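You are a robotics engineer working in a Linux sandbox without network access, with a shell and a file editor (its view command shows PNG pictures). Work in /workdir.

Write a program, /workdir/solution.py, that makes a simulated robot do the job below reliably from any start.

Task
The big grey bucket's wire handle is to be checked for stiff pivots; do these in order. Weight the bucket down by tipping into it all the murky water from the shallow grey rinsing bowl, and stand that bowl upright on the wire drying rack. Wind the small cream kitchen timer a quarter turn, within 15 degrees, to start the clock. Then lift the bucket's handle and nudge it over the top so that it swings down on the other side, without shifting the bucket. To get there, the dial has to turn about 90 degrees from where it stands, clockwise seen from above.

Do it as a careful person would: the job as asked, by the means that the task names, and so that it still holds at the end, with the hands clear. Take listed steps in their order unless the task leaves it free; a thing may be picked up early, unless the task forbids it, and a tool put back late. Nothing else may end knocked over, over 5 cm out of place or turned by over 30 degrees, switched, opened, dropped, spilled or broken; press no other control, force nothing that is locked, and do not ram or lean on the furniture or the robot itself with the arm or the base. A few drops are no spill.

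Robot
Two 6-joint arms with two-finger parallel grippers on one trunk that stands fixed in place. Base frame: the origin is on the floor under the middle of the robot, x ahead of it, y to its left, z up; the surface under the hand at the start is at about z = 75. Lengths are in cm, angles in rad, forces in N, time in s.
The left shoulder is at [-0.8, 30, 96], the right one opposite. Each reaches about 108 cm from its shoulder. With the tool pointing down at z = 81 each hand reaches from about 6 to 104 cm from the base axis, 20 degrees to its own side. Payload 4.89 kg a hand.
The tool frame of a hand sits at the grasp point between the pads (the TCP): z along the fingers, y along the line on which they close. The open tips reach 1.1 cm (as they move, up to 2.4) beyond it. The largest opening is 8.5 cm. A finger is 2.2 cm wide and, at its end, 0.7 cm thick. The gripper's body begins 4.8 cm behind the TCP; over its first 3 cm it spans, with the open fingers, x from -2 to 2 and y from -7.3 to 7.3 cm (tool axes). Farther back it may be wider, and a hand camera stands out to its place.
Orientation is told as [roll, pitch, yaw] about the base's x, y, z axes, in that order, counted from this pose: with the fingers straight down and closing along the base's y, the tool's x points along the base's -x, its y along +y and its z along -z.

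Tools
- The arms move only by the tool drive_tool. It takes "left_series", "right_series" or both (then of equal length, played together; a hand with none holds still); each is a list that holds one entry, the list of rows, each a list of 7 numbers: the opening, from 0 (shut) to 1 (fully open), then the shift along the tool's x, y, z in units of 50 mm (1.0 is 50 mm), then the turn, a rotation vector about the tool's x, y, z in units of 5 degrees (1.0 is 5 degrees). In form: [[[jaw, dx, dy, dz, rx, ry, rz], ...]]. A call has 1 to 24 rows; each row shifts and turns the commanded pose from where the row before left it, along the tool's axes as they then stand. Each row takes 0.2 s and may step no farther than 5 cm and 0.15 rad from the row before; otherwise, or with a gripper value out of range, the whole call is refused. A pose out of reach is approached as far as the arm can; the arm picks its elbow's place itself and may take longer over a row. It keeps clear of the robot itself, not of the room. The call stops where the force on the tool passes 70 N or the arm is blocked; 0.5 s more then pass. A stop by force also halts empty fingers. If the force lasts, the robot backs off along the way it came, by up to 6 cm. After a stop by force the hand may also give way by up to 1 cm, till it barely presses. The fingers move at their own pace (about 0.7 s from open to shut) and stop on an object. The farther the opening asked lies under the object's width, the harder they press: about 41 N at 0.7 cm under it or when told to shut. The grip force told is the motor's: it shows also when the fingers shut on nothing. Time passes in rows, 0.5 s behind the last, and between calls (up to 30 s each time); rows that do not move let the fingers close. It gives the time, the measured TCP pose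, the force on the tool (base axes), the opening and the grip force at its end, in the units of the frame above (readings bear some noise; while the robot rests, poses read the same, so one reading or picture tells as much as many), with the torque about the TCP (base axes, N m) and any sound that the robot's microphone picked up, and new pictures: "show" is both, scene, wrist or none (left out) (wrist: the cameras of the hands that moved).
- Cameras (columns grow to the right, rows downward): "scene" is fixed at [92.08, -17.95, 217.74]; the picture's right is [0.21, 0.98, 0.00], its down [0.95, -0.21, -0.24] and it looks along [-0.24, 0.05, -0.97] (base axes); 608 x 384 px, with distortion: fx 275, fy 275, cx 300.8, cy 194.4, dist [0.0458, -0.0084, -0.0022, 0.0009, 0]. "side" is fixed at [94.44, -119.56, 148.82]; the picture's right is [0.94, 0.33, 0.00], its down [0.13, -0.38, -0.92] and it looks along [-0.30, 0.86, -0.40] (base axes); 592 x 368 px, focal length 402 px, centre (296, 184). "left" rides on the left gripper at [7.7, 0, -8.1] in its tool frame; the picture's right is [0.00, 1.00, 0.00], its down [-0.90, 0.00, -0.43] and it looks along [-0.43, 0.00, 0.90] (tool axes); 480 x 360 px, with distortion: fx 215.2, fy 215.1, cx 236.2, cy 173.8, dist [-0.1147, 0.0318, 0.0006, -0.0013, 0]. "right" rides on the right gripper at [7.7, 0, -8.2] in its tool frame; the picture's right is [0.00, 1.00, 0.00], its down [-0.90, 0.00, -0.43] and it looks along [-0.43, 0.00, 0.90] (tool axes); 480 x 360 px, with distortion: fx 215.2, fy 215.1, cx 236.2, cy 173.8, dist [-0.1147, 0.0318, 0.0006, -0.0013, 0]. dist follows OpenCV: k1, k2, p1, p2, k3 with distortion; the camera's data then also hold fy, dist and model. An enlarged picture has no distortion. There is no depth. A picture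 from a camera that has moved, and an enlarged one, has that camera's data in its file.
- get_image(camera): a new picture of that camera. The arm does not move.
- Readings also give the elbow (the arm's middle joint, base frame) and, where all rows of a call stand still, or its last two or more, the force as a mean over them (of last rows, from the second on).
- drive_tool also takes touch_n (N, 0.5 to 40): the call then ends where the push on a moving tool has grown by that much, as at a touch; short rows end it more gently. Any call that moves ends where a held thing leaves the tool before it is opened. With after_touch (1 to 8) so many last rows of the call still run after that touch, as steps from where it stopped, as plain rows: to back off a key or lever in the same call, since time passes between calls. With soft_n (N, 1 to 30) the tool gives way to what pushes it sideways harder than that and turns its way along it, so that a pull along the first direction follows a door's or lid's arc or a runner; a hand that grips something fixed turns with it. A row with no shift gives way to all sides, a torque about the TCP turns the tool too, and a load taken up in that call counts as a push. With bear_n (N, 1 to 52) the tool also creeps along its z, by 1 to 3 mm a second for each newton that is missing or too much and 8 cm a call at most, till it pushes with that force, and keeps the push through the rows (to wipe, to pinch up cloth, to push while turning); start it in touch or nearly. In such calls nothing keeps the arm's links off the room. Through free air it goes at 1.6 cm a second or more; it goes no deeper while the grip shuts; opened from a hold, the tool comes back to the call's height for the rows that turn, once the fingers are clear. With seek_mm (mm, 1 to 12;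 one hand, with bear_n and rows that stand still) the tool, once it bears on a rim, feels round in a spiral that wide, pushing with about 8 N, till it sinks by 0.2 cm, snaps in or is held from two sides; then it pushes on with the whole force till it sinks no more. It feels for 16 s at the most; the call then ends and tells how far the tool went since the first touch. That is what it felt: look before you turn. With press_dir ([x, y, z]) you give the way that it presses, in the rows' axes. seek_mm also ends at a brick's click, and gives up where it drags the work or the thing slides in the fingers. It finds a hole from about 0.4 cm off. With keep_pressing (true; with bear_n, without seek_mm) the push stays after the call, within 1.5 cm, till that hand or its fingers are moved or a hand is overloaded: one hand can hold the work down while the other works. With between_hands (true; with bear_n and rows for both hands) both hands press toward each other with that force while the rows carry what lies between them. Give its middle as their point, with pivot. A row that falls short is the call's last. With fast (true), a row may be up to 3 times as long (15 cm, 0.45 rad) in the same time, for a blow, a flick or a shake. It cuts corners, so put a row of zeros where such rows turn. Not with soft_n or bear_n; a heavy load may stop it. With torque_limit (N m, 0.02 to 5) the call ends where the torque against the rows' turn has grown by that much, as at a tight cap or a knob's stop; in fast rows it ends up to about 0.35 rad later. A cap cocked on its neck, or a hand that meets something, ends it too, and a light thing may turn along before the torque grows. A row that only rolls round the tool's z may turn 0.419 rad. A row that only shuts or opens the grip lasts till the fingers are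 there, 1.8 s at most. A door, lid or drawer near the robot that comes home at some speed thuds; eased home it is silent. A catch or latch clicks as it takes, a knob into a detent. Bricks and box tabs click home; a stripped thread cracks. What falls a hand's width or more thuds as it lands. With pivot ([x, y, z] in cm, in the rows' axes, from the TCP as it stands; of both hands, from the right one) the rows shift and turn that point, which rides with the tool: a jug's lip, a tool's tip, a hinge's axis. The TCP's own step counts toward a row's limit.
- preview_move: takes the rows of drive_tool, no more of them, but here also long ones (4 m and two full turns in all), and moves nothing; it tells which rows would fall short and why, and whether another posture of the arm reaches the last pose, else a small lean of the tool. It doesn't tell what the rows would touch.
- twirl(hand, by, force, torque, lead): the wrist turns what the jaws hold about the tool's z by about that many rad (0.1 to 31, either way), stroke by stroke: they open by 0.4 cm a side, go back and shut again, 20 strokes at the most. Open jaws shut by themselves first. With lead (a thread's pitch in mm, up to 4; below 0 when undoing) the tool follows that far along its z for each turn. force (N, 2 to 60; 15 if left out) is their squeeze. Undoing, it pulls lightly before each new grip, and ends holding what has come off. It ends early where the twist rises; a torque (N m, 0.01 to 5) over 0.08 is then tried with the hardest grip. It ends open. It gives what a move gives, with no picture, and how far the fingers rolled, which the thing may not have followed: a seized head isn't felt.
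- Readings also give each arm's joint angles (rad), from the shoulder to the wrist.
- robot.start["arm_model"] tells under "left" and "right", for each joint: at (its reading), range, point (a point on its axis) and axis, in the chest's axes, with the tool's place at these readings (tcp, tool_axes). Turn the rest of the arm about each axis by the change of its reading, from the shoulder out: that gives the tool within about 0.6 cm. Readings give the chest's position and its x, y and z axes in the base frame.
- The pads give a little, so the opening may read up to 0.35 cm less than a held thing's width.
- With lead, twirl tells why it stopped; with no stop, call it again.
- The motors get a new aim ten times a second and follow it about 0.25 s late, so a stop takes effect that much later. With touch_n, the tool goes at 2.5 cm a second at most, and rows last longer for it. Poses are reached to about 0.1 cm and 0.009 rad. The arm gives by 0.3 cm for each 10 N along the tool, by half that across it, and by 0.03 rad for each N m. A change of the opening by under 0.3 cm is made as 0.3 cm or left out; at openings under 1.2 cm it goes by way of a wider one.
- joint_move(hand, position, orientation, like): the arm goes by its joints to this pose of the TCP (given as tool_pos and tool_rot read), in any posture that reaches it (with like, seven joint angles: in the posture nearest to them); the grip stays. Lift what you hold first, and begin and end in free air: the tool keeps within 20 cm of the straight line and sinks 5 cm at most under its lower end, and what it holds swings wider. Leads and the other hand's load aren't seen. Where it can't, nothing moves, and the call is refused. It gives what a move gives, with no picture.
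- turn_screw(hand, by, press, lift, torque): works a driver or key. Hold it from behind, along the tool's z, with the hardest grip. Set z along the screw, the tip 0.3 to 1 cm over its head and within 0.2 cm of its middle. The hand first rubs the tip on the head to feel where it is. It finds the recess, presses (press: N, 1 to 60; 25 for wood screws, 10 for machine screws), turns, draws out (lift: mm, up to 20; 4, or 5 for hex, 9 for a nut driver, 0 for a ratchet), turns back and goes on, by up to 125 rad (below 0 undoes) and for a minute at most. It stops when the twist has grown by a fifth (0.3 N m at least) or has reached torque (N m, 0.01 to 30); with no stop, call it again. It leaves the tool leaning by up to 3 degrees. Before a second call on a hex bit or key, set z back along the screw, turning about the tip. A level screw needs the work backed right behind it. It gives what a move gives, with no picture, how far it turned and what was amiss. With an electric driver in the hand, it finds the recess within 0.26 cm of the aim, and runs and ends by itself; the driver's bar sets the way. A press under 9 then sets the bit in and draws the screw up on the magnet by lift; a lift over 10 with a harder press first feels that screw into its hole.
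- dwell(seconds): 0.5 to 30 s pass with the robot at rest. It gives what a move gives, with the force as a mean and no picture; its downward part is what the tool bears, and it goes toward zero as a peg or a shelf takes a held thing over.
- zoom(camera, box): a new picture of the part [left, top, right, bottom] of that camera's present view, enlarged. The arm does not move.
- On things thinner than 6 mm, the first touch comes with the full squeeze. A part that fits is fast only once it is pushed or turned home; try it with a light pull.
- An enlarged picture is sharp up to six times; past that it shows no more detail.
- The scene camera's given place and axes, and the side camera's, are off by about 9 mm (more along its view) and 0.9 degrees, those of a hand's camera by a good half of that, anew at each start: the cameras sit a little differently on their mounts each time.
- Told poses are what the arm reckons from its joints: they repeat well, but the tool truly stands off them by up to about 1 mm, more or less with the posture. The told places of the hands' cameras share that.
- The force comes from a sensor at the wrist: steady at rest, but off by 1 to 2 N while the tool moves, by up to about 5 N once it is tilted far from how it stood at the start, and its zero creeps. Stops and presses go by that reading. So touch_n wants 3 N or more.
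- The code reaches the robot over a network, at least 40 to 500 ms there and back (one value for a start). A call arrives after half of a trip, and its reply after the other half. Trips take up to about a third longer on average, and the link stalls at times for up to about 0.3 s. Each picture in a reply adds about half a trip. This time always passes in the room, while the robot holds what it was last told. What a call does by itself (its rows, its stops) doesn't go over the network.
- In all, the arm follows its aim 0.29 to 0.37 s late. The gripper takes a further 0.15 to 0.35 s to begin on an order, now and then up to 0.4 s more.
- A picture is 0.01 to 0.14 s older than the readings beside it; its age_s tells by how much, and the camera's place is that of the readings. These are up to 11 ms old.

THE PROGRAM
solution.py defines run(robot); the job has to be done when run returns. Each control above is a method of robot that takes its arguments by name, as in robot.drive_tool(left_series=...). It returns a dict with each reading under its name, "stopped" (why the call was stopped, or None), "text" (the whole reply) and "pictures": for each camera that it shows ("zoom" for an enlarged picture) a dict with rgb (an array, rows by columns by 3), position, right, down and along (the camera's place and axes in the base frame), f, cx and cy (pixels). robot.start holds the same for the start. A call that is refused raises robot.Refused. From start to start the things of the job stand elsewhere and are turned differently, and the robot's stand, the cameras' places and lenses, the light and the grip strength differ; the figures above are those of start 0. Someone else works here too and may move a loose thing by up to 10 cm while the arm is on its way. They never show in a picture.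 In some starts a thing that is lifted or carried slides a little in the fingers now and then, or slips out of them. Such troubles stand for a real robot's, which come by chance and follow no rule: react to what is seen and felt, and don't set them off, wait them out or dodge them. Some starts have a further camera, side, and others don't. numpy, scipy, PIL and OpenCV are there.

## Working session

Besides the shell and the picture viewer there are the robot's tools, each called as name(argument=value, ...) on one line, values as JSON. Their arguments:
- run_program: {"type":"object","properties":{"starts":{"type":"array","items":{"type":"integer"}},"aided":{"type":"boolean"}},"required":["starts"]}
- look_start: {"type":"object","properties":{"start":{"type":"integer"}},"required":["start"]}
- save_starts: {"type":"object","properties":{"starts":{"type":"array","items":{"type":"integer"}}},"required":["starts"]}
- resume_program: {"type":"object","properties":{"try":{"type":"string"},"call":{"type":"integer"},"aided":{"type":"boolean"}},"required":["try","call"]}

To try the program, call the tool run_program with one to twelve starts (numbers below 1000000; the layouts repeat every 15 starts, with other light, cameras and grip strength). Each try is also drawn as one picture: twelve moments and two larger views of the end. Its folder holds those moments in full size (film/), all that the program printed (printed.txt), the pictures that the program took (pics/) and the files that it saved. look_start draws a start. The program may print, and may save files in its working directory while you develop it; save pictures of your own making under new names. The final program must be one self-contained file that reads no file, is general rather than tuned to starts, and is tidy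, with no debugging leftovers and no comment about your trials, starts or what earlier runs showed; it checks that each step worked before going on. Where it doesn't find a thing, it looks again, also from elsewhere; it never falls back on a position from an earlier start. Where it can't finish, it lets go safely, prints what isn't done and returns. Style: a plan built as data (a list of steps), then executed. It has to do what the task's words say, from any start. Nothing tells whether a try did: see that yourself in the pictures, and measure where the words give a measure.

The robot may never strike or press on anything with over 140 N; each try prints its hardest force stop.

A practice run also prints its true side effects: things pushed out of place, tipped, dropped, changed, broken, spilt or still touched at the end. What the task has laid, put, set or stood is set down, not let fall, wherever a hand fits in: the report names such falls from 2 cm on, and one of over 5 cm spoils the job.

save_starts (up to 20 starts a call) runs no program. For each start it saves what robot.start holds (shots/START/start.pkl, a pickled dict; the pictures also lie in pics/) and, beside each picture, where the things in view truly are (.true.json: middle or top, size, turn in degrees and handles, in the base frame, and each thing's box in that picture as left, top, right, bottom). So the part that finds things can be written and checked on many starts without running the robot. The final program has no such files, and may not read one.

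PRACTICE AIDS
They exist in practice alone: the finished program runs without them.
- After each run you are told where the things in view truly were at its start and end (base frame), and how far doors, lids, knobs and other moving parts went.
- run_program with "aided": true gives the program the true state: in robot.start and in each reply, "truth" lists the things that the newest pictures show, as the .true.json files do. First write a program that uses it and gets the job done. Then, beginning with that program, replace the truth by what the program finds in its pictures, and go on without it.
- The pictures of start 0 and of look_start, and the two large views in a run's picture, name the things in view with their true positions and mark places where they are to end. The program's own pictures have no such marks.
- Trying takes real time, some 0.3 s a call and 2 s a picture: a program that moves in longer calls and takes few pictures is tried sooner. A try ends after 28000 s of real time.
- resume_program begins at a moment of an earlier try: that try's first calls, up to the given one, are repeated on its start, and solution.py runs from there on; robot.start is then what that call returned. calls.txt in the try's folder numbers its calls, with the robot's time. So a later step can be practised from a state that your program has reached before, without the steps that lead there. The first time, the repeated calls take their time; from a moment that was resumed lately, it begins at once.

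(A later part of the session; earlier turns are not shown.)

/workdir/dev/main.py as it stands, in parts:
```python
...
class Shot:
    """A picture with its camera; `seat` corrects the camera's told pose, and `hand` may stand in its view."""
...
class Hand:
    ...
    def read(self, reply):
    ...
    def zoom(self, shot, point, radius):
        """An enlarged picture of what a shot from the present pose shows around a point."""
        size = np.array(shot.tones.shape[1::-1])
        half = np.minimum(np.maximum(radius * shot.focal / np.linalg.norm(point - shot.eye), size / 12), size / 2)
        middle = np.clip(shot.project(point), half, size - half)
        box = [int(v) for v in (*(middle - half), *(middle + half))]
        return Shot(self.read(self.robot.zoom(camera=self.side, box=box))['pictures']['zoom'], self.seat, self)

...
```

```bash
cd /workdir/dev; sed -n 420,760p main.py
```

```text
        return c[0, 1] / np.sqrt(c[0, 0] * c[1, 1] + 1e-12)

    shift = max(range(360), key=likeness)
    return wrap(shift - (red_mark(before) - red_mark(after))), likeness(shift)


def handle_contrast(shot, bucket, side):
    """How much brighter than all around it the handle's white grip is, if it rests toward the bearing `side`."""
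    out = heading(side)
    along = np.cross(Z, out)
    middle = bucket[0] + HANDLE_PIVOT * Z + HANDLE_RADIUS * turn(along, HANDLE_REST) @ Z
    across = unit(np.cross(along, middle - shot.eye))

    def brightness(lengths, widths):
        points = np.array([[middle + a * along + b * across for a in lengths] for b in widths])
        return np.median(shot.sample(shot.project(points)).mean(-1)) if shot.shows(points).mean() > 0.7 else np.nan

    body = np.linspace(-3, 3, 7)
    ends = [brightness(s * np.array([4.9, 5.3]), (-0.6, 0.6)) for s in (-1, 1)]
    flanks = [brightness(body, s * np.array([1.35, 1.6])) for s in (-1, 1)]
    return np.nan_to_num(brightness(body, (-0.5, 0, 0.5)) - np.max(ends + flanks))


def viewpoint(target, distance, azimuth, dip):
    """The tool pose from which its camera looks at a point, along a bearing and so far below the level."""
    aim = turn(Z, azimuth) @ turn(Y, dip) @ X
    R = frame(aim, heading(azimuth + 90)) @ frame(CAMERA_AIM, Y).T
    return np.asarray(target, float) - distance * aim - R @ CAMERA_PLACE, R


# ---------------------------------------------------------------- moving

class Hand:
    """One arm with its gripper and camera; `load` is the held bowl's pose in the tool frame."""

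    def __init__(self, robot, side):
        self.robot, self.side = robot, side
        self.jaw, self.seat, self.load = 1.0, FIXED, None
        self.read(robot.start)

    def read(self, reply):
        self.pose = (np.array(reply[f'{self.side}_tool_pos'], float),
                     Rotation.from_euler('xyz', reply[f'{self.side}_tool_rot']).as_matrix() @ DOWN)
        self.width = reply[f'{self.side}_grip_width']
        self.force = np.array(reply[f'{self.side}_contact_force'], float)
        if self.load and self.width < 0.5:
            self.load = None
            raise Trouble('the bowl slipped out of the fingers')
        return reply

    def rows(self, way, step, swing):
        rows, (p, R) = [], self.pose
        for goal, attitude in way:
            spin = rotvec(R.T @ attitude)
            count = max(1, int(np.ceil(max(np.linalg.norm(goal - p) / step, np.degrees(np.linalg.norm(spin)) / swing))))
            for _ in range(count):
                rows.append([float(v) for v in (self.jaw, *(goal - p) @ R / count / 5, *np.degrees(spin) / count / 5)])
                R = R @ Rotation.from_rotvec(spin / count).as_matrix()
            p = goal
        return rows

    def drive(self, rows, **options):
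        return self.read(self.robot.drive_tool(**{f'{self.side}_series': [rows]}, **options))['stopped']

    def reaches(self, way):
        try:
            reply = self.robot.preview_move(**{f'{self.side}_series': [self.rows(way, 200, 170)]})
        except self.robot.Refused:
            return False
        return 'every row is in reach' in reply['text']

    def feel(self, way, step=4.5, **options):
        """Follow the way; tell why it was cut short, if it was."""
        rows = self.rows(way, step, 8)
        for first in range(0, len(rows), 24):
            if stopped := self.drive(rows[first:first + 24], **options):
                return stopped
        return None

    def move(self, way, step=4.5, **options):
        stopped = self.feel(way, step, **options)
        if apart(self.pose, way[-1]) > 0.8 or np.linalg.norm(rotvec(self.pose[1].T @ way[-1][1])) > 0.06:
            raise Trouble(f'the {self.side} hand did not get where it was sent ({stopped or "out of reach"})')

    def route(self, goal, floor, then):
        """A way to the goal that crosses at the floor's height or above and leaves `then` in reach, or None."""
        start, end = raised(self.pose, floor), raised(goal, floor)
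        for long_way in (False, True):
            way = [start, *between(start, end, (1 / 3, 2 / 3, 1), long_way), goal]
            if self.reaches(way + then):
                return way
        return None

    def travel(self, goal, floor=CLEAR, then=()):
        """Go to the goal if there is a route, and tell whether there was."""
        way = self.route(goal, floor, list(then))
        if way:
            self.move(way)
        return bool(way)

    def grip(self, jaw):
        self.jaw = jaw
        self.drive([[jaw, 0, 0, 0, 0, 0, 0]])

    def weigh(self, seconds):
        self.read(self.robot.dwell(seconds=seconds))
        return -self.force[2]

    def look(self):
        return Shot(self.read(self.robot.get_image(camera=self.side))['pictures'][self.side], self.seat, self)

    def zoom(self, shot, point, radius):
        """An enlarged picture of what a shot from the present pose shows around a point."""
        size = np.array(shot.tones.shape[1::-1])
        half = np.minimum(np.maximum(radius * shot.focal / np.linalg.norm(point - shot.eye), size / 12), size / 2)
        middle = np.clip(shot.project(point), half, size - half)
        box = [int(v) for v in (*(middle - half), *(middle + half))]
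        return Shot(self.read(self.robot.zoom(camera=self.side, box=box))['pictures']['zoom'], self.seat, self)

    def holding(self, bowl):
        """The tool pose that puts the held bowl at a pose."""
        return compose(bowl, inverse(self.load))

    def bowl(self):
        return compose(self.pose, self.load)


# ---------------------------------------------------------------- the job

# Views as (point looked at, distance, bearing, dip); the second round is for what the first doesn't find.
SURVEY = [[((47, 2, TABLE + 20), 45, 80, 72), ((50, -25, TABLE), 58, 0, 85), ((45, -45, TABLE), 52, -75, 65),
           ((48, -12, TABLE), 58, -145, 62), ((88, -20, TABLE), 52, -65, 65), ((100, -20, TABLE), 48, 0, 60)],
          [((80, 15, TABLE), 58, 45, 60), ((70, -20, TABLE), 60, 20, 75), ((80, -60, TABLE), 55, -30, 65),
           ((40, -65, TABLE), 55, -110, 70), ((40, -10, TABLE), 60, 130, 70)]]
REST = {'left': (np.array([5.0, 92, TABLE + 55]), turn(Z, 100) @ DOWN),
        'right': (np.array([42.0, -38, TABLE + 42]), DOWN)}
BOWL_JAW, BOWL_LEAN, BOWL_DEPTH = 0.55, 25, 2.05
POUR_TILT = 105
DIAL_JAW, DIAL_PRESS = 0.6, 9
QUARTER_TURN, RUN_DOWN = 90, 5


class Job:
    """The hands, and all that is known so far."""

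    def __init__(self, robot):
        self.robot = robot
        self.left, self.right = Hand(robot, 'left'), Hand(robot, 'right')
        self.survey = []
        self.scene_seat = FIXED
        self.bowl = self.bucket = self.rack = self.timer = None
        self.dial_at_start = None
        self.handle_side = None
        self.done = set()

    def scene(self):
        return Shot(self.robot.get_image(camera='scene')['pictures']['scene'], self.scene_seat)


def rest(hand):
    """Take a hand up and out of the way; the left one swings out round its shoulder."""
    if hand.side == 'left' and hand.pose[0][1] < 40:
        hand.travel((np.array([40.0, 50, TABLE + 55]), turn(Z, 40) @ DOWN))
    if not hand.travel(REST[hand.side]):
        raise Trouble(f'the {hand.side} arm has no way to its rest')


def make_room(job):
    rest(job.left)


def survey_table(job):
    """Find the bowl, the bucket and the rack, and from their outlines how the right camera really sits."""
    hand, shapes = job.right, (BOWL, BUCKET, RACK)
    job.survey = shots = [hand.look()]
    for views in SURVEY:
        shots += [hand.look() for view in views if hand.travel(viewpoint(*view))]
        found = fit([(shape, candidates(shape, shots, REACH)[0][1]) for shape in shapes], shots, seat=FIXED)
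        found = fit(list(zip(shapes, found.poses)), shots, seat=found.seat, reaches=(1.0, 0.6, 0.4))
        missing = [shape.name for shape, quality in zip(shapes, found.quality) if quality < 0.35]
        if not missing:
            hand.seat = found.seat
            job.bowl, job.bucket, job.rack = found.poses
            job.scene_seat = fit(list(zip(shapes, found.poses)), [job.scene()], FIXED, FIXED, reaches=(4, 3, 2, 1, 0.6)).seat
            return
    raise Trouble(' and '.join(missing) + ' not found')


def find_again(job, shape, pose, azimuth=0, **options):
    """Where a thing stands now: from here, else from above it and from other sides."""
    hand = job.right
    found = refind(shape, pose, [hand.look()], **options)
    for side, dip in ((0, 65), (-60, 65), (60, 65), (0, 50)):
        if not found and hand.travel(raised(viewpoint(pose[0], 50, azimuth + side, dip), CLEAR)):
            found = refind(shape, pose, [hand.look()], **options)
    if not found:
        raise Trouble(f'{shape.name} is no longer to be seen')
    return found


def bowl_grasp(bowl, azimuth):
    """The tool pose with the fingers round the flange, leaning in toward the bowl's middle along a bearing."""
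    inward = heading(azimuth)
    edge = place(bowl, (BOWL_HEIGHT - 0.45) * Z - oval_edge(7.4, 9.8, inward @ bowl[1]))
    return backed((edge, frame(turn(heading(azimuth + 90), -BOWL_LEAN) @ -Z, -inward)), -BOWL_DEPTH)


def lifted(bowl):
    """Where the bowl goes first: up, and a little toward the robot, where the arm has more reach."""
    return shifted(bowl, 22 * Z - 8 * (bowl[0][0] > 70) * X)


def watch_load(hand):
    """Look how the bowl now lies in the fingers."""
    shot, bowl = hand.look(), hand.bowl()
    about, hinge = inverse(hand.load)[0], hand.load[1][0]
    fits = [fit([(BOWL, nudged(bowl, np.r_[0, 0, 0, np.radians(sag) * hinge], about))], [shot], IN_HAND, about=about)
            for sag in (0, -6, 6, -13, 13)]
    best = max(fits, key=lambda f: f.quality[0])
    if best.quality[0] > 0.35:
        hand.load = compose(inverse(hand.pose), best.poses[0])
    shot.load = hand.bowl()
    return shot


def carry(hand, goal, rows):
    """Take the bowl to a pose with a soft start and stop, and see how it lies then."""
    hand.move([hand.holding(pose) for pose in between(hand.bowl(), goal, eased(rows))])
    return watch_load(hand)


def seek_bowl(job):
    """Look all over the table and the rack for a bowl that is not where it was left."""
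    hand = job.right
    shots = [hand.look() for view in SURVEY[0] if hand.travel(viewpoint(*view))]
    quality, bowl = max(candidates(BOWL, shots, REACH)[0], candidates(BOWL, shots, around(job.rack, 8), TABLE + RACK_HEIGHT)[0],
                        key=lambda c: c[0])
    if quality < 0.4:
        raise Trouble('the bowl is not to be seen standing upright')
    return bowl


def take_bowl(job):
    hand = job.right
    hand.jaw = BOWL_JAW
    bowl, job.bowl = job.bowl or seek_bowl(job), None
    gaps = [(7, 4), (5.5, 0)]
    for _ in range(6):
        away = bearing(bowl[0] - [0, -42, 0]) if bowl[0][0] > 70 else -170
        across = away + wrap(2 * (yaw_of(bowl) - away)) / 2
        back, up = gaps[0]
        for azimuth in across + np.array([5, -5, -20, 20, -35, 35, -50]):
            grasp = bowl_grasp(bowl, azimuth)
            onward = [grasp, shifted(grasp, 3 * Z), shifted(grasp, lifted(bowl)[0] - bowl[0])]
            hover = shifted(backed(grasp, back), up * Z)
            near = apart(hand.pose, hover) < 7
            if hand.travel(hover, hover[0][2] if near else TABLE + 27 + 8 * (bowl[0][0] < 85), onward):
                break
        else:
            raise Trouble('the bowl is out of reach')
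        aimed, bowl = bowl, find_again(job, BOWL, bowl)
        gaps = gaps[1:] if apart(aimed, bowl) < 1.5 and apart(hand.pose, hover) < 1 else [(7, 4), (5.5, 0)]
        if not gaps:
            break
    else:
        raise Trouble('the bowl does not stay put')
    grasp = bowl_grasp(bowl, azimuth)
    hand.move([backed(grasp, 4.5), grasp], 1, touch_n=5)
    hand.grip(0)
    if not 0.9 < hand.width < 2.4:
        raise Trouble("the fingers did not close on the bowl's flange")
    job.bowl, hand.load = bowl, compose(inverse(hand.pose), bowl)
    carry(hand, shifted(bowl, 3 * Z), 7)
    if hand.bowl()[0][2] < bowl[0][2] + 1:
        raise Trouble('the bowl did not come up with the hand')


HAND_CORNERS = np.array([(x, y, z) for x in (5, 11) for y in (-3, 3) for z in (-6, -11)])


def pouring(hand, bucket, azimuth, side, tilt):
    """The bowl's pose with its lip over the bucket's middle, tipped toward one side of where the fingers point."""
    grip_bearing = bearing(-hand.load[1][1])
    toward = heading(grip_bearing + side)
    R = turn(Z, azimuth - grip_bearing) @ turn(np.cross(Z, toward), tilt)
    lip = oval_edge(*BOWL_HALF, toward) + BOWL_HEIGHT * Z
    corners = np.vstack([lip, oval_edge(5.5, 7.8, toward), place(inverse(hand.load), HAND_CORNERS)])
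    drop = ((lip - corners) @ R[2]).max()
    return bucket[0] + (BUCKET_HEIGHT + 3 + drop) * Z - R @ lip, R


def tip_water(job):
    hand = job.right
    level = standing(*hand.bowl()[0], yaw_of(hand.bowl()))
    if level[0][2] < TABLE + 15:
        level = lifted(level)
        carry(hand, level, 14)
    gate = job.bucket[0] + 30 * unit((level[0] - job.bucket[0]) * [1, 1, 0]) + (BUCKET_HEIGHT + 4.5) * Z
    shot = carry(hand, (gate, turn(Z, 15 - bearing(hand.pose[1][:, 1] * -1)) @ level[1]), 16)
    bucket = refind(BUCKET, job.bucket, [job.scene()], 0.25)
    if bucket and apart(bucket, job.bucket) > 2.5:
        job.bucket = bucket
    for azimuth, side in ((-5, -75), (10, -75), (-20, -75), (10, -55), (30, -75), (-40, -20), (0, 0)):
        tilts = np.linspace(0, POUR_TILT, 6)
        if hand.reaches([hand.holding(pouring(hand, job.bucket, azimuth, side, t)) for t in tilts]):
            break
    else:
        raise Trouble('the arm cannot tip the bowl over the bucket')
    shot = carry(hand, pouring(hand, job.bucket, azimuth, side, 0), 18)
    below = refind(BUCKET, job.bucket, [shot], 0.25)
    if not (bucket or below):
        raise Trouble('the bucket is no longer to be seen')
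    full = hand.weigh(1)

    def tip(start, end, rows):
        hand.move([hand.holding(pouring(hand, job.bucket, azimuth, side, t)) for t in np.linspace(start, end, rows + 1)[1:]])

    for start, end, rows in ((0, 40, 20), (40, 75, 18), (75, POUR_TILT, 12)):
        tip(start, end, rows)
        watch_load(hand)
    weights = [hand.weigh(1.5), hand.weigh(1.5)]
    while abs(weights[-1] - weights[-2]) > 0.2 and len(weights) < 6:
        weights.append(hand.weigh(1.5))
    steepest = tilt_of(hand.bowl())
    tip(POUR_TILT, 0, 22)
    empty = hand.weigh(1)
    print(f'bowl tipped to {steepest:.0f} degrees, about {100 * (full - empty):.0f} ml poured')
    if steepest < 92:
        raise Trouble('the bowl was not tipped far enough to be empty')


def set_down(hand, bowl):
    """Lower the bowl from just above a pose till it stands, let go and draw back."""
    carry(hand, shifted(bowl, 2.5 * Z), 8)
    for _ in range(3):
        touched = hand.feel([hand.holding(shifted(bowl, -1.0 * Z))], 0.2, touch_n=3)
        if hand.bowl()[0][2] < bowl[0][2] + 0.9:
            break
    else:
        raise Trouble('something is in the way under the bowl')
    if not touched:
```

```bash
cd /workdir/dev; sed -n 760,1100p main.py; cat wrap.py
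```

```text
    if not touched:
        raise Trouble('the bowl found nothing to stand on')
    let_go(hand)


def let_go(hand):
    hand.load = None
    hand.grip(max(BOWL_JAW, hand.jaw))
    hand.move([backed(hand.pose, 6), shifted(backed(hand.pose, 7), 12 * Z)], 1.5)


def rack_bowl(job):
    hand = job.right
    watch_load(hand)
    grip_bearing = bearing(-hand.load[1][1])
    for _ in range(4):
        rack = job.rack
        away = (rack[0] - job.bucket[0]) * [1, 1, 0]
        aside = unit(away) * np.clip(33 - np.linalg.norm(away), 0, 6)
        for yaw in sorted(yaw_of(rack) + np.array([0, 180]), key=lambda a: heading(a + grip_bearing)[0]):
            goal = standing(*rack[0][:2], TABLE + RACK_HEIGHT, yaw)
            way = [hand.holding(shifted(goal, by)) for by in (aside + 24 * Z, aside + 8 * Z, 4 * Z, 0 * Z)]
            if hand.travel(way[0], CLEAR, way[1:]):
                break
        else:
            raise Trouble('the rack is out of reach')
        seen = refind(RACK, rack, [watch_load(hand)], 0.3) or refind(RACK, rack, [job.scene()], 0.3)
        if not seen or apart(seen, rack) < 1.5:
            break
        job.rack = seen
    carry(hand, shifted(goal, aside + 8 * Z), 10)
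    set_down(hand, goal)
    job.bowl = None
    job.bowl = find_again(job, BOWL, goal, -170, leeway=ON_RACK)
    if apart(job.bowl, goal) > 2.5 or tilt_of(job.bowl) > 6:
        raise Trouble('the bowl does not stand squarely on the rack')


def read_band(hand, timer):
    """Look closely at the timer from where the hand is: its pose and its band."""
    shot = hand.look()
    timer = refind(TIMER, timer, [shot], 0.25) or timer
    close = hand.zoom(shot, timer[0] + 3.5 * Z, 5.5)
    timer = fit([(TIMER, timer)], [close], reaches=(0.8, 0.4, 0.2)).poses[0]
    return timer, unroll(close, timer)


def find_timer(job):
    """Of the small round things on the table, the timer is the one with minute ticks round it."""
    hand, shots = job.right, job.survey
    for views in ([], SURVEY[0], SURVEY[1]):
        shots = [hand.look() for view in views if hand.travel(viewpoint(*view))] or shots
        rounds = candidates(TIMER, shots, REACH, count=10)
        rounds.sort(key=lambda c: -c[0] - 2 * creaminess(c[1], shots))
        for _, pose in rounds[:3]:
            if any(hand.travel(raised(viewpoint(pose[0], 48, azimuth, 55), CLEAR)) for azimuth in (-110, -60, 0)):
                timer, band = read_band(hand, pose)
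                if tick_strength(band) > 0.25:
                    return timer
    raise Trouble('the timer not found')


def band_from(job, side):
    """The timer's band as seen from about a bearing, or None if the hand can't get there."""
    hand = job.right
    for azimuth in side + 180 + np.array([0, 15, -15]):
        view = job.timer[0] + 19 * Z - 9 * heading(azimuth), turn(Z, azimuth) @ DOWN
        if hand.travel(view, view[0][2] if apart(hand.pose, view) < 30 else CLEAR):
            timer, band = read_band(hand, job.timer)
            if tick_strength(band) > 0.25:
                job.timer = timer
                return band
    return None


def study_dial(job):
    """Read the dial all round before it is touched."""
    job.right.jaw = 1.0
    job.timer = find_timer(job)
    first = bearing(job.right.pose[1][:, 0]) - 45
    bands = [band for side in first + np.arange(0, 360, 90) if (band := band_from(job, side))]
    if len(bands) < 3 or red_mark(merge(bands)) is None:
        raise Trouble("the timer's scale and pointer could not be read")
    job.dial_at_start = merge(bands)


def dial_reading(job):
    """How far the dial stands turned from where it was at first."""
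    bands = []
    for side in red_mark(job.dial_at_start) + np.array([0, -70, 70, 180]):
        if band := band_from(job, side):
            bands.append(band)
            if red_mark(merge(bands)) is not None:
                turned, likeness = dial_turn(job.dial_at_start, merge(bands))
                if likeness > 0.5:
                    return turned
    raise Trouble("the timer's dial could not be read")


def twist_dial(job, degrees):
    """Grip the dial from above and turn it clockwise, pressing down so that the base stays."""
    hand = job.right
    for _ in range(4):
        timer = job.timer
        midway = bearing(job.bowl[0] - timer[0])
        present = bearing(-hand.pose[1][:, 0])
        sides = sorted((midway, midway + 180), key=lambda a: abs(wrap(a + degrees / 2 - present)))
        for yaw in [side + degrees / 2 + off for off in (0, 20, -20, 45) for side in sides]:
            grasp, wound = ((timer[0] + 5.6 * Z, turn(Z, a) @ DOWN) for a in (yaw, yaw - degrees))
            if hand.travel(backed(grasp, 6), TABLE + 19, [grasp, wound]):
                break
        else:
            raise Trouble('the timer is out of reach')
        job.timer = find_again(job, TIMER, timer, -90, least=0.25)
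        if apart(job.timer, timer) < 1 and apart(hand.pose, grasp) < 7:
            break
    else:
        raise Trouble('the timer does not stay put')
    grasp = job.timer[0] + 5.6 * Z, grasp[1]
    hand.move([backed(grasp, 3.5), grasp], 1.5, touch_n=6)
    hand.grip(DIAL_JAW)
    if abs(hand.width - 2 * TIMER_RADIUS) > 0.5:
        raise Trouble('the fingers did not close on the dial')
    count = int(abs(degrees) / 6.5) + 1
    hand.drive([[DIAL_JAW, 0, 0, 0, 0, 0, 0]] * 3, bear_n=DIAL_PRESS)
    hand.drive([[DIAL_JAW, 0, 0, 0, 0, 0, float(degrees) / count / 5]] * count, bear_n=DIAL_PRESS)
    hand.grip(1.0)
    hand.move([raised(hand.pose, TABLE + 19)], 2.5)


def wind_timer(job):
    """Wind a little past the quarter, since the dial runs back while the rest is done."""
    goal = QUARTER_TURN + RUN_DOWN
    turned = dial_reading(job) if 'dial touched' in job.done else 0
    for _ in range(3):
        if abs(goal - turned) > 6:
            job.done.add('dial touched')
            twist_dial(job, goal - turned)
            turned = dial_reading(job)
    print(f'dial turned by {turned:.0f} degrees')
    if abs(goal - turned) > 9:
        raise Trouble('the dial does not stand at a quarter turn')


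def see_handle(job, side, hands):
    """The hand that sees the handle's grip resting toward a bearing, or None."""
    target = job.bucket[0] + HANDLE_PIVOT * Z + 12 * heading(side)
    for hand in hands:
        for off, dip in ((0, 50), (25, 45), (-25, 45)):
            if hand.travel(viewpoint(target, 30, side + 180 + off, dip)):
                shot = hand.look()
                fit([(BUCKET, job.bucket)], [shot], FIXED, hand.seat, reaches=(2.5, 1.5, 1.0, 0.6, 0.4))
                if handle_contrast(shot, job.bucket, side) > 0.1:
                    return hand
    return None


def measure_bucket(job):
    """The bucket's pose from right above it, seen with the hand turned two ways."""
    hand = job.right
    hand.jaw = 1.0
    for _ in range(3):
        bucket = job.bucket
        rim = bucket[0] + BUCKET_HEIGHT * Z
        shots = []
        for choices in ((-20, -40, 0), (85, 60, 110)):
            if any(hand.travel(viewpoint(rim - 3 * heading(a), 32, a, dip)) for dip in (75, 65) for a in choices):
                shots.append(hand.look())
        quality, job.bucket = candidates(BUCKET, shots or [hand.look()], around(bucket), count=1)[0]
        if quality > 0.4 and apart(job.bucket, bucket) < 3:
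            return
    raise Trouble("the bucket's rim could not be measured")


def prod(bucket, side, swing):
    """The tool pose in which the side of the shut fingers, as a ramp, holds the handle `swing` degrees off upright."""
    out = heading(side)
    along = np.cross(Z, out)
    slope = np.interp(swing, [-15, 40], [85, 55])
    fingers, ramp = turn(along, -slope) @ -out, turn(along, -slope) @ Z
    middle = bucket[0] + HANDLE_PIVOT * Z + HANDLE_RADIUS * turn(along, swing) @ Z
    overlap = np.interp(swing, [45, 65, 76, 82, 93], [2.0, 1.1, 1.1, 1.6, 1.85])
    return middle - (GRIP_RADIUS + 1.1) * ramp + (overlap - 2.4) * fingers, frame(fingers, -along)


def swing_handle(job):
    measure_bucket(job)
    sides = [job.handle_side] if job.handle_side is not None else yaw_of(job.bucket) + np.array([0, 180])
    side = next((s for s in sides if see_handle(job, s, [job.right])), None)
    if side is None and job.handle_side is None:
        raise Trouble("the bucket's handle not found")
    if side is not None:
        job.handle_side = side
        hand, out, bucket = job.right, heading(side), job.bucket
        under = shifted(prod(bucket, side, HANDLE_REST), -Z)
        arc = [prod(bucket, side, swing) for swing in np.r_[np.linspace(HANDLE_REST, 60, 12), np.linspace(56, -15, 19)]]
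        hand.jaw = 0
        if not hand.travel(shifted(under, 5 * out + 5 * Z), then=[under, *arc[::6]]):
            raise Trouble("the bucket's handle is out of reach")
        hand.move([shifted(under, 3 * out)])
        seen = refind(BUCKET, bucket, [hand.look()], 0.25)
        if seen and apart(seen, bucket) > 1.5:
            raise Trouble('the bucket has been moved')
        hand.move([under], 0.7, touch_n=4)
        hand.move(arc[:12])
        hand.move(arc[12:])
        hand.move([shifted(hand.pose, 5 * out + 6 * Z)], 1.5)
    far = job.handle_side + 180
    job.right.jaw = 1.0
    if heading(far)[1] > 0.5 or not see_handle(job, far, [job.right]):
        rest(job.right)
        if not see_handle(job, far, [job.left]):
            rest(job.left)
            raise Trouble('the handle does not hang on the other side')


def withdraw(job):
    rest(job.right)


def step_back(job):
    """After trouble: the right hand gets clear, with the bowl if it holds it."""
    hand = job.right
    if hand.load:
        hand.feel([hand.holding(shifted(standing(*hand.bowl()[0], yaw_of(hand.bowl())), 2 * Z))], 1)
        return
    if 'rack' not in job.done:
        job.done.discard('take')
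        job.bowl = None
    hand.grip(max(hand.jaw, BOWL_JAW) if hand.width < 5 else 1.0)
    hand.feel([backed(hand.pose, 6), raised(backed(hand.pose, 6), TABLE + 25)], 2)


def give_up(job):
    """Put a held bowl back where it stood and take the hand away."""
    hand = job.right
    if hand.load:
        above = hand.holding(lifted(job.bowl))
        if hand.travel(above):
            carry(hand, shifted(job.bowl, 4 * Z), 14)
            set_down(hand, job.bowl)
    rest(hand)


Step = namedtuple('Step', 'key what act tries')

PLAN = [
    Step('room', 'take the left arm out of the way', make_room, 2),
    Step('survey', 'find the bowl, the bucket and the rack', survey_table, 2),
    Step('take', 'take hold of the bowl', take_bowl, 4),
    Step('pour', 'tip the water into the bucket', tip_water, 3),
    Step('rack', 'stand the bowl on the rack', rack_bowl, 3),
    Step('study', 'find the timer and read its dial', study_dial, 2),
    Step('wind', 'wind the timer a quarter turn', wind_timer, 3),
    Step('swing', "swing the bucket's handle over", swing_handle, 3),
    Step('clear', 'take the hands clear', withdraw, 2),
]


def attempt(job, act, what):
    """Do one thing; tell whether it went without trouble."""
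    try:
        act(job)
    except (Trouble, job.robot.Refused) as trouble:
        print(f'{what}: {trouble}')
        return False
    return True


def run(robot):
    job, failures = Job(robot), Counter()
    while left_to_do := [step for step in PLAN if step.key not in job.done]:
        step = left_to_do[0]
        if attempt(job, step.act, step.what):
            job.done.add(step.key)
            continue
        failures[step.key] += 1
        attempt(job, step_back, 'step back')
        if failures[step.key] >= step.tries:
            attempt(job, give_up, 'let go safely')
            print('not done: ' + '; '.join(step.what for step in left_to_do))
            return
    print('all done')


# ---- development wrapper (not part of the final program)
import pickle as _pk, sys as _sys, builtins as _bi, time as _tm, traceback as _tb
np.set_printoptions(precision=2, suppress=True, linewidth=200)
_LOG = open('log.txt', 'w'); _D = []; _T = {}; _now = [0.0]
def _log(*a): _bi.print('%6.1f' % _now[0], *a, file=_LOG, flush=True)
def print(*a): _bi.print(*a); _log('PRINT', *a)
def _who():
    f = _sys._getframe(2); out = []
    while f and len(out) < 3:
        if f.f_code.co_name not in ('<genexpr>', '<listcomp>', 'attempt', 'run', '_run', '<lambda>'): out.append(f.f_code.co_name)
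        f = f.f_back
    return '<'.join(out)
def _true(shape):
    try:
        if shape is BOWL: t = _T['grey rinsing bowl']; return np.array(t['centre']), t['yaw'] + 90, t['tilt']
        if shape is BUCKET: t = _T['slop bucket']; return np.array(t['centre']), t['yaw'] - 90, 0
        if shape is RACK: t = _T['wire drying rack']; return np.array(t.get('top') or t['centre']), t['yaw'] + 90, 0
        return np.array(_T['dial']['centre']), 0, 0
    except KeyError: return None
def _err(shape, pose):
    t = _true(shape)
    if pose is None: return None
    if t is None: return pose[0], round(float(yaw_of(pose)))
    if shape is BOWL: return 'err', place(pose, 3.2 * Z) - t[0], 'yaw %.1f tilt %.1f/%s' % (wrap(2 * (yaw_of(pose) - t[1])) / 2, tilt_of(pose), t[2])
    return 'err', (pose[0] - t[0])[:2], 'yaw %.1f' % (0 if shape is TIMER else wrap(yaw_of(pose) - t[1]) if shape is BUCKET else wrap(2 * (yaw_of(pose) - t[1])) / 2)
class _Proxy:
    def __init__(s, r): s._r = r; s.start = r.start; s.Refused = r.Refused; s._note(r.start)
    def _note(s, rep):
        if 't' in rep: _now[0] = rep['t']
        t = rep.get('truth')
        if t: _T.update({x['name']: x for x in (t['things'] if isinstance(t, dict) else t)})
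    def __getattr__(s, n):
        def call(**k):
            rep = getattr(s._r, n)(**k); s._note(rep)
            if n == 'preview_move' and 'every row is in reach' not in rep['text']: _log('  preview:', rep['text'][:200].replace('\n', ' | '))
            if n == 'drive_tool' and rep['stopped']: _log('  STOP', rep['stopped'][:110], rep['right_contact_force'], rep['right_grip_width'])
            if n == 'dwell': _log('  dwell', rep['right_contact_force'])
            return rep
        return call
_init = Shot.__init__
def _shot(s, picture, seat=FIXED, hand=None):
    _init(s, picture, seat, hand); s.n = len(_D)
    _D.append(dict(tag=_who(), pic=picture, seat=seat, pose=hand and hand.pose, width=hand and hand.width, load=hand and hand.load, truth=dict(_T), t=_now[0]))
Shot.__init__ = _shot
_fit = fit
def fit(things, shots, *a, **k):
    r = _fit(things, shots, *a, **k)
    _log('  fit', _who(), [s.n for s in shots], *[(sh.name[4:], 'q%.2f' % q, _err(sh, p)) for (sh, _), p, q in zip(things, r.poses, r.quality)], *(['seat', r.seat[:3], np.degrees(r.seat[3:])] if r.seat.any() else []))
    return r
def _spy(name):
    f = globals()[name]
    def g(*a, **k):
        r = f(*a, **k); _log(' ', name, _err(a[0], r) if name == 'refind' else r); return r
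    globals()[name] = g
for _n in ('refind', 'tick_strength', 'dial_turn', 'handle_contrast', 'creaminess'): _spy(_n)
_attempt = attempt
def attempt(job, act, what):
    _log('==', what); t = _tm.process_time(); r = _attempt(job, act, what); _log('== end', r, 'cpu %.1f' % (_tm.process_time() - t), 'w', job.right.width); return r
_run = run
def run(robot):
    try: _run(_Proxy(robot))
    finally: _pk.dump({'shots': _D}, open('data.pkl', 'wb'))
```

```bash
cd /workdir/dev; python - <<'E'
s=open('main.py').read()
s=s.replace("return Shot(self.read(self.robot.get_image(camera=self.side))['pictures'][self.side], self.seat, self)","return Shot(self.robot.get_image(camera=self.side)['pictures'][self.side], self.seat, self)")
s=s.replace("return Shot(self.read(self.robot.zoom(camera=self.side, box=box))['pictures']['zoom'], self.seat, self)","return Shot(self.robot.zoom(camera=self.side, box=box)['pictures']['zoom'], self.seat, self)")
open('main.py','w').write(s)
E
cat main.py wrap.py > ../solution.py; cat show.py; ls /workdir/runs | tail -20
```

```text
import sys,pickle,numpy as np
from PIL import Image, ImageDraw
def mont(ims,cols,out='/workdir/pics/a.png',labels=None):
    ims=[Image.fromarray(np.ascontiguousarray(i).astype(np.uint8)).convert('RGB') for i in ims]
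    w=max(i.width for i in ims); h=max(i.height for i in ims)
    W=Image.new('RGB',(w*cols,h*((len(ims)+cols-1)//cols)))
    for k,i in enumerate(ims):
        W.paste(i,((k%cols)*w,(k//cols)*h))
        if labels: ImageDraw.Draw(W).text(((k%cols)*w+3,(k//cols)*h+3),str(labels[k]),fill=(255,0,0))
    W.save(out)
def load(r): return pickle.load(open(f'/workdir/runs/{r}/data.pkl','rb'))
if __name__=='__main__':
    runs=sys.argv[1].split(','); tags=sys.argv[3:]; ims=[];L=[]
    for r in runs:
        for s in load(r)['shots']:
            if any(s['tag']==t or (t.endswith('*') and s['tag'].startswith(t[:-1])) for t in tags): ims.append(s['pic']['rgb']); L.append(r+' '+s['tag'])
    mont(ims,int(sys.argv[2]),labels=L)
005_start0
006_start0
007_start1
007_start2
007_start20
007_start21
007_start3
007_start8
008_start3
009_start2
009_start20
009_start21
010_start22
010_start23
010_start24
010_start25
010_start26
010_start27
011_start28
011_start29
```

run_program(starts=[28,29], aided=true)

```text
start 28: the program ran to its end; ended at 229 s after 128 calls; force stops 0; side effects: none; picture: runs/012_start28/film.png
truly, at the start (base frame, cm): grey rinsing bowl middle [99.7, -22.0, 78.2], turned -50.0 degrees; slop bucket middle [47.0, 10.0, 88.2], turned 0.0 degrees; wire drying rack top [38.0, -23.0, 77.2], turned -90.0 degrees; dial middle [33.2, -62.6, 79.8], turned to 0.0 degrees (shut 0.0, open 355.0); slop bucket handle middle [47.0, -3.3, 98.8], turned to 93.0 degrees (shut 93.0, open -93.0)
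truly, at the end (base frame, cm): grey rinsing bowl middle [38.4, -22.9, 80.4], turned 96.0 degrees; slop bucket middle [47.0, 10.0, 88.2], turned 0.0 degrees; wire drying rack top [38.0, -23.0, 77.2], turned -90.0 degrees; dial middle [32.9, -62.6, 79.8], turned to 85.6 degrees (shut 0.0, open 355.0); slop bucket handle middle [47.0, 23.3, 98.8], turned to -93.0 degrees (shut 93.0, open -93.0); leopard spotted pot middle [64.7, -33.7, 84.5], turned -90.0 degrees; kitchen scale tare button middle [56.8, 31.9, 76.9], slid to -0.0 (shut 0.0, open 0.2); wire drying rack middle [38.0, -23.0, 76.1], turned -90.0 degrees; kitchen scale middle [65.0, 38.0, 75.9], turned -86.0 degrees; lilac turntable middle [63.9, -35.4, 78.2], turned to -0.0 degrees (shut 0.0, open 360.0); blank tile middle [35.0, 45.0, 75.4], turned -90.0 degrees
truly, parts that move: dial turns from 0 (shut) to 355 (open) degrees: 0 at the start, 0 to 91.6 on the way, 85.6 at the end; slop bucket handle turns from 93 (shut) to -93 (open) degrees: 93 at the start, -93 to 93 on the way, -93 at the end; lilac turntable turns from 0 (shut) to 360 (open) degrees: -0 at the start, -0 to -0 on the way, -0 at the end; kitchen scale tare button slides from 0 (shut) to 2 (open) mm: -0 at the start, -0 to -0 on the way, -0 at the end
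bowl tipped to 107 degrees, about 410 ml poured
dial turned by 90 degrees
all done

start 29: the program ran to its end; ended at 293 s after 201 calls; force stops 0; side effects: none; picture: runs/012_start29/film.png
truly, at the start (base frame, cm): grey rinsing bowl middle [104.7, -22.0, 78.2], turned -50.0 degrees; slop bucket middle [52.0, 10.0, 88.2], turned 0.0 degrees; wire drying rack top [43.0, -23.0, 77.2], turned -90.0 degrees; dial middle [40.8, -57.7, 79.8], turned to 0.0 degrees (shut 0.0, open 355.0); slop bucket handle middle [52.0, -3.3, 98.8], turned to 93.0 degrees (shut 93.0, open -93.0)
truly, at the end (base frame, cm): grey rinsing bowl middle [43.9, -23.1, 80.4], turned 93.0 degrees; slop bucket middle [52.0, 10.0, 88.2], turned 0.0 degrees; wire drying rack top [43.0, -23.0, 77.2], turned -90.0 degrees; dial middle [41.6, -57.7, 79.8], turned to 91.6 degrees (shut 0.0, open 355.0); slop bucket handle middle [52.0, 23.3, 98.8], turned to -93.0 degrees (shut 93.0, open -93.0); kitchen scale tare button middle [61.8, 31.9, 76.9], slid to -0.0 (shut 0.0, open 0.2); wire drying rack middle [43.0, -23.0, 76.1], turned -90.0 degrees; leopard spotted pot middle [69.7, -33.7, 84.5], turned -90.0 degrees; kitchen scale middle [70.0, 38.0, 75.9], turned -86.0 degrees; blank tile middle [40.0, 45.0, 75.4], turned -90.0 degrees; kitchen timer middle [41.6, -57.7, 76.7], turned 177.0 degrees
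truly, parts that move: dial turns from 0 (shut) to 355 (open) degrees: 0 at the start, 0 to 153.2 on the way, 91.6 at the end; slop bucket handle turns from 93 (shut) to -93 (open) degrees: 93 at the start, -93 to 93 on the way, -93 at the end; lilac turntable turns from 0 (shut) to 360 (open) degrees: -0 at the start, -0 to -0 on the way, -0 at the end; kitchen scale tare button slides from 0 (shut) to 2 (open) mm: -0 at the start, -0 to -0 on the way, -0 at the end
bowl tipped to 106 degrees, about 410 ml poured
dial turned by 34 degrees
wind the timer a quarter turn: the dial does not stand at a quarter turn
dial turned by 96 degrees
all done
```

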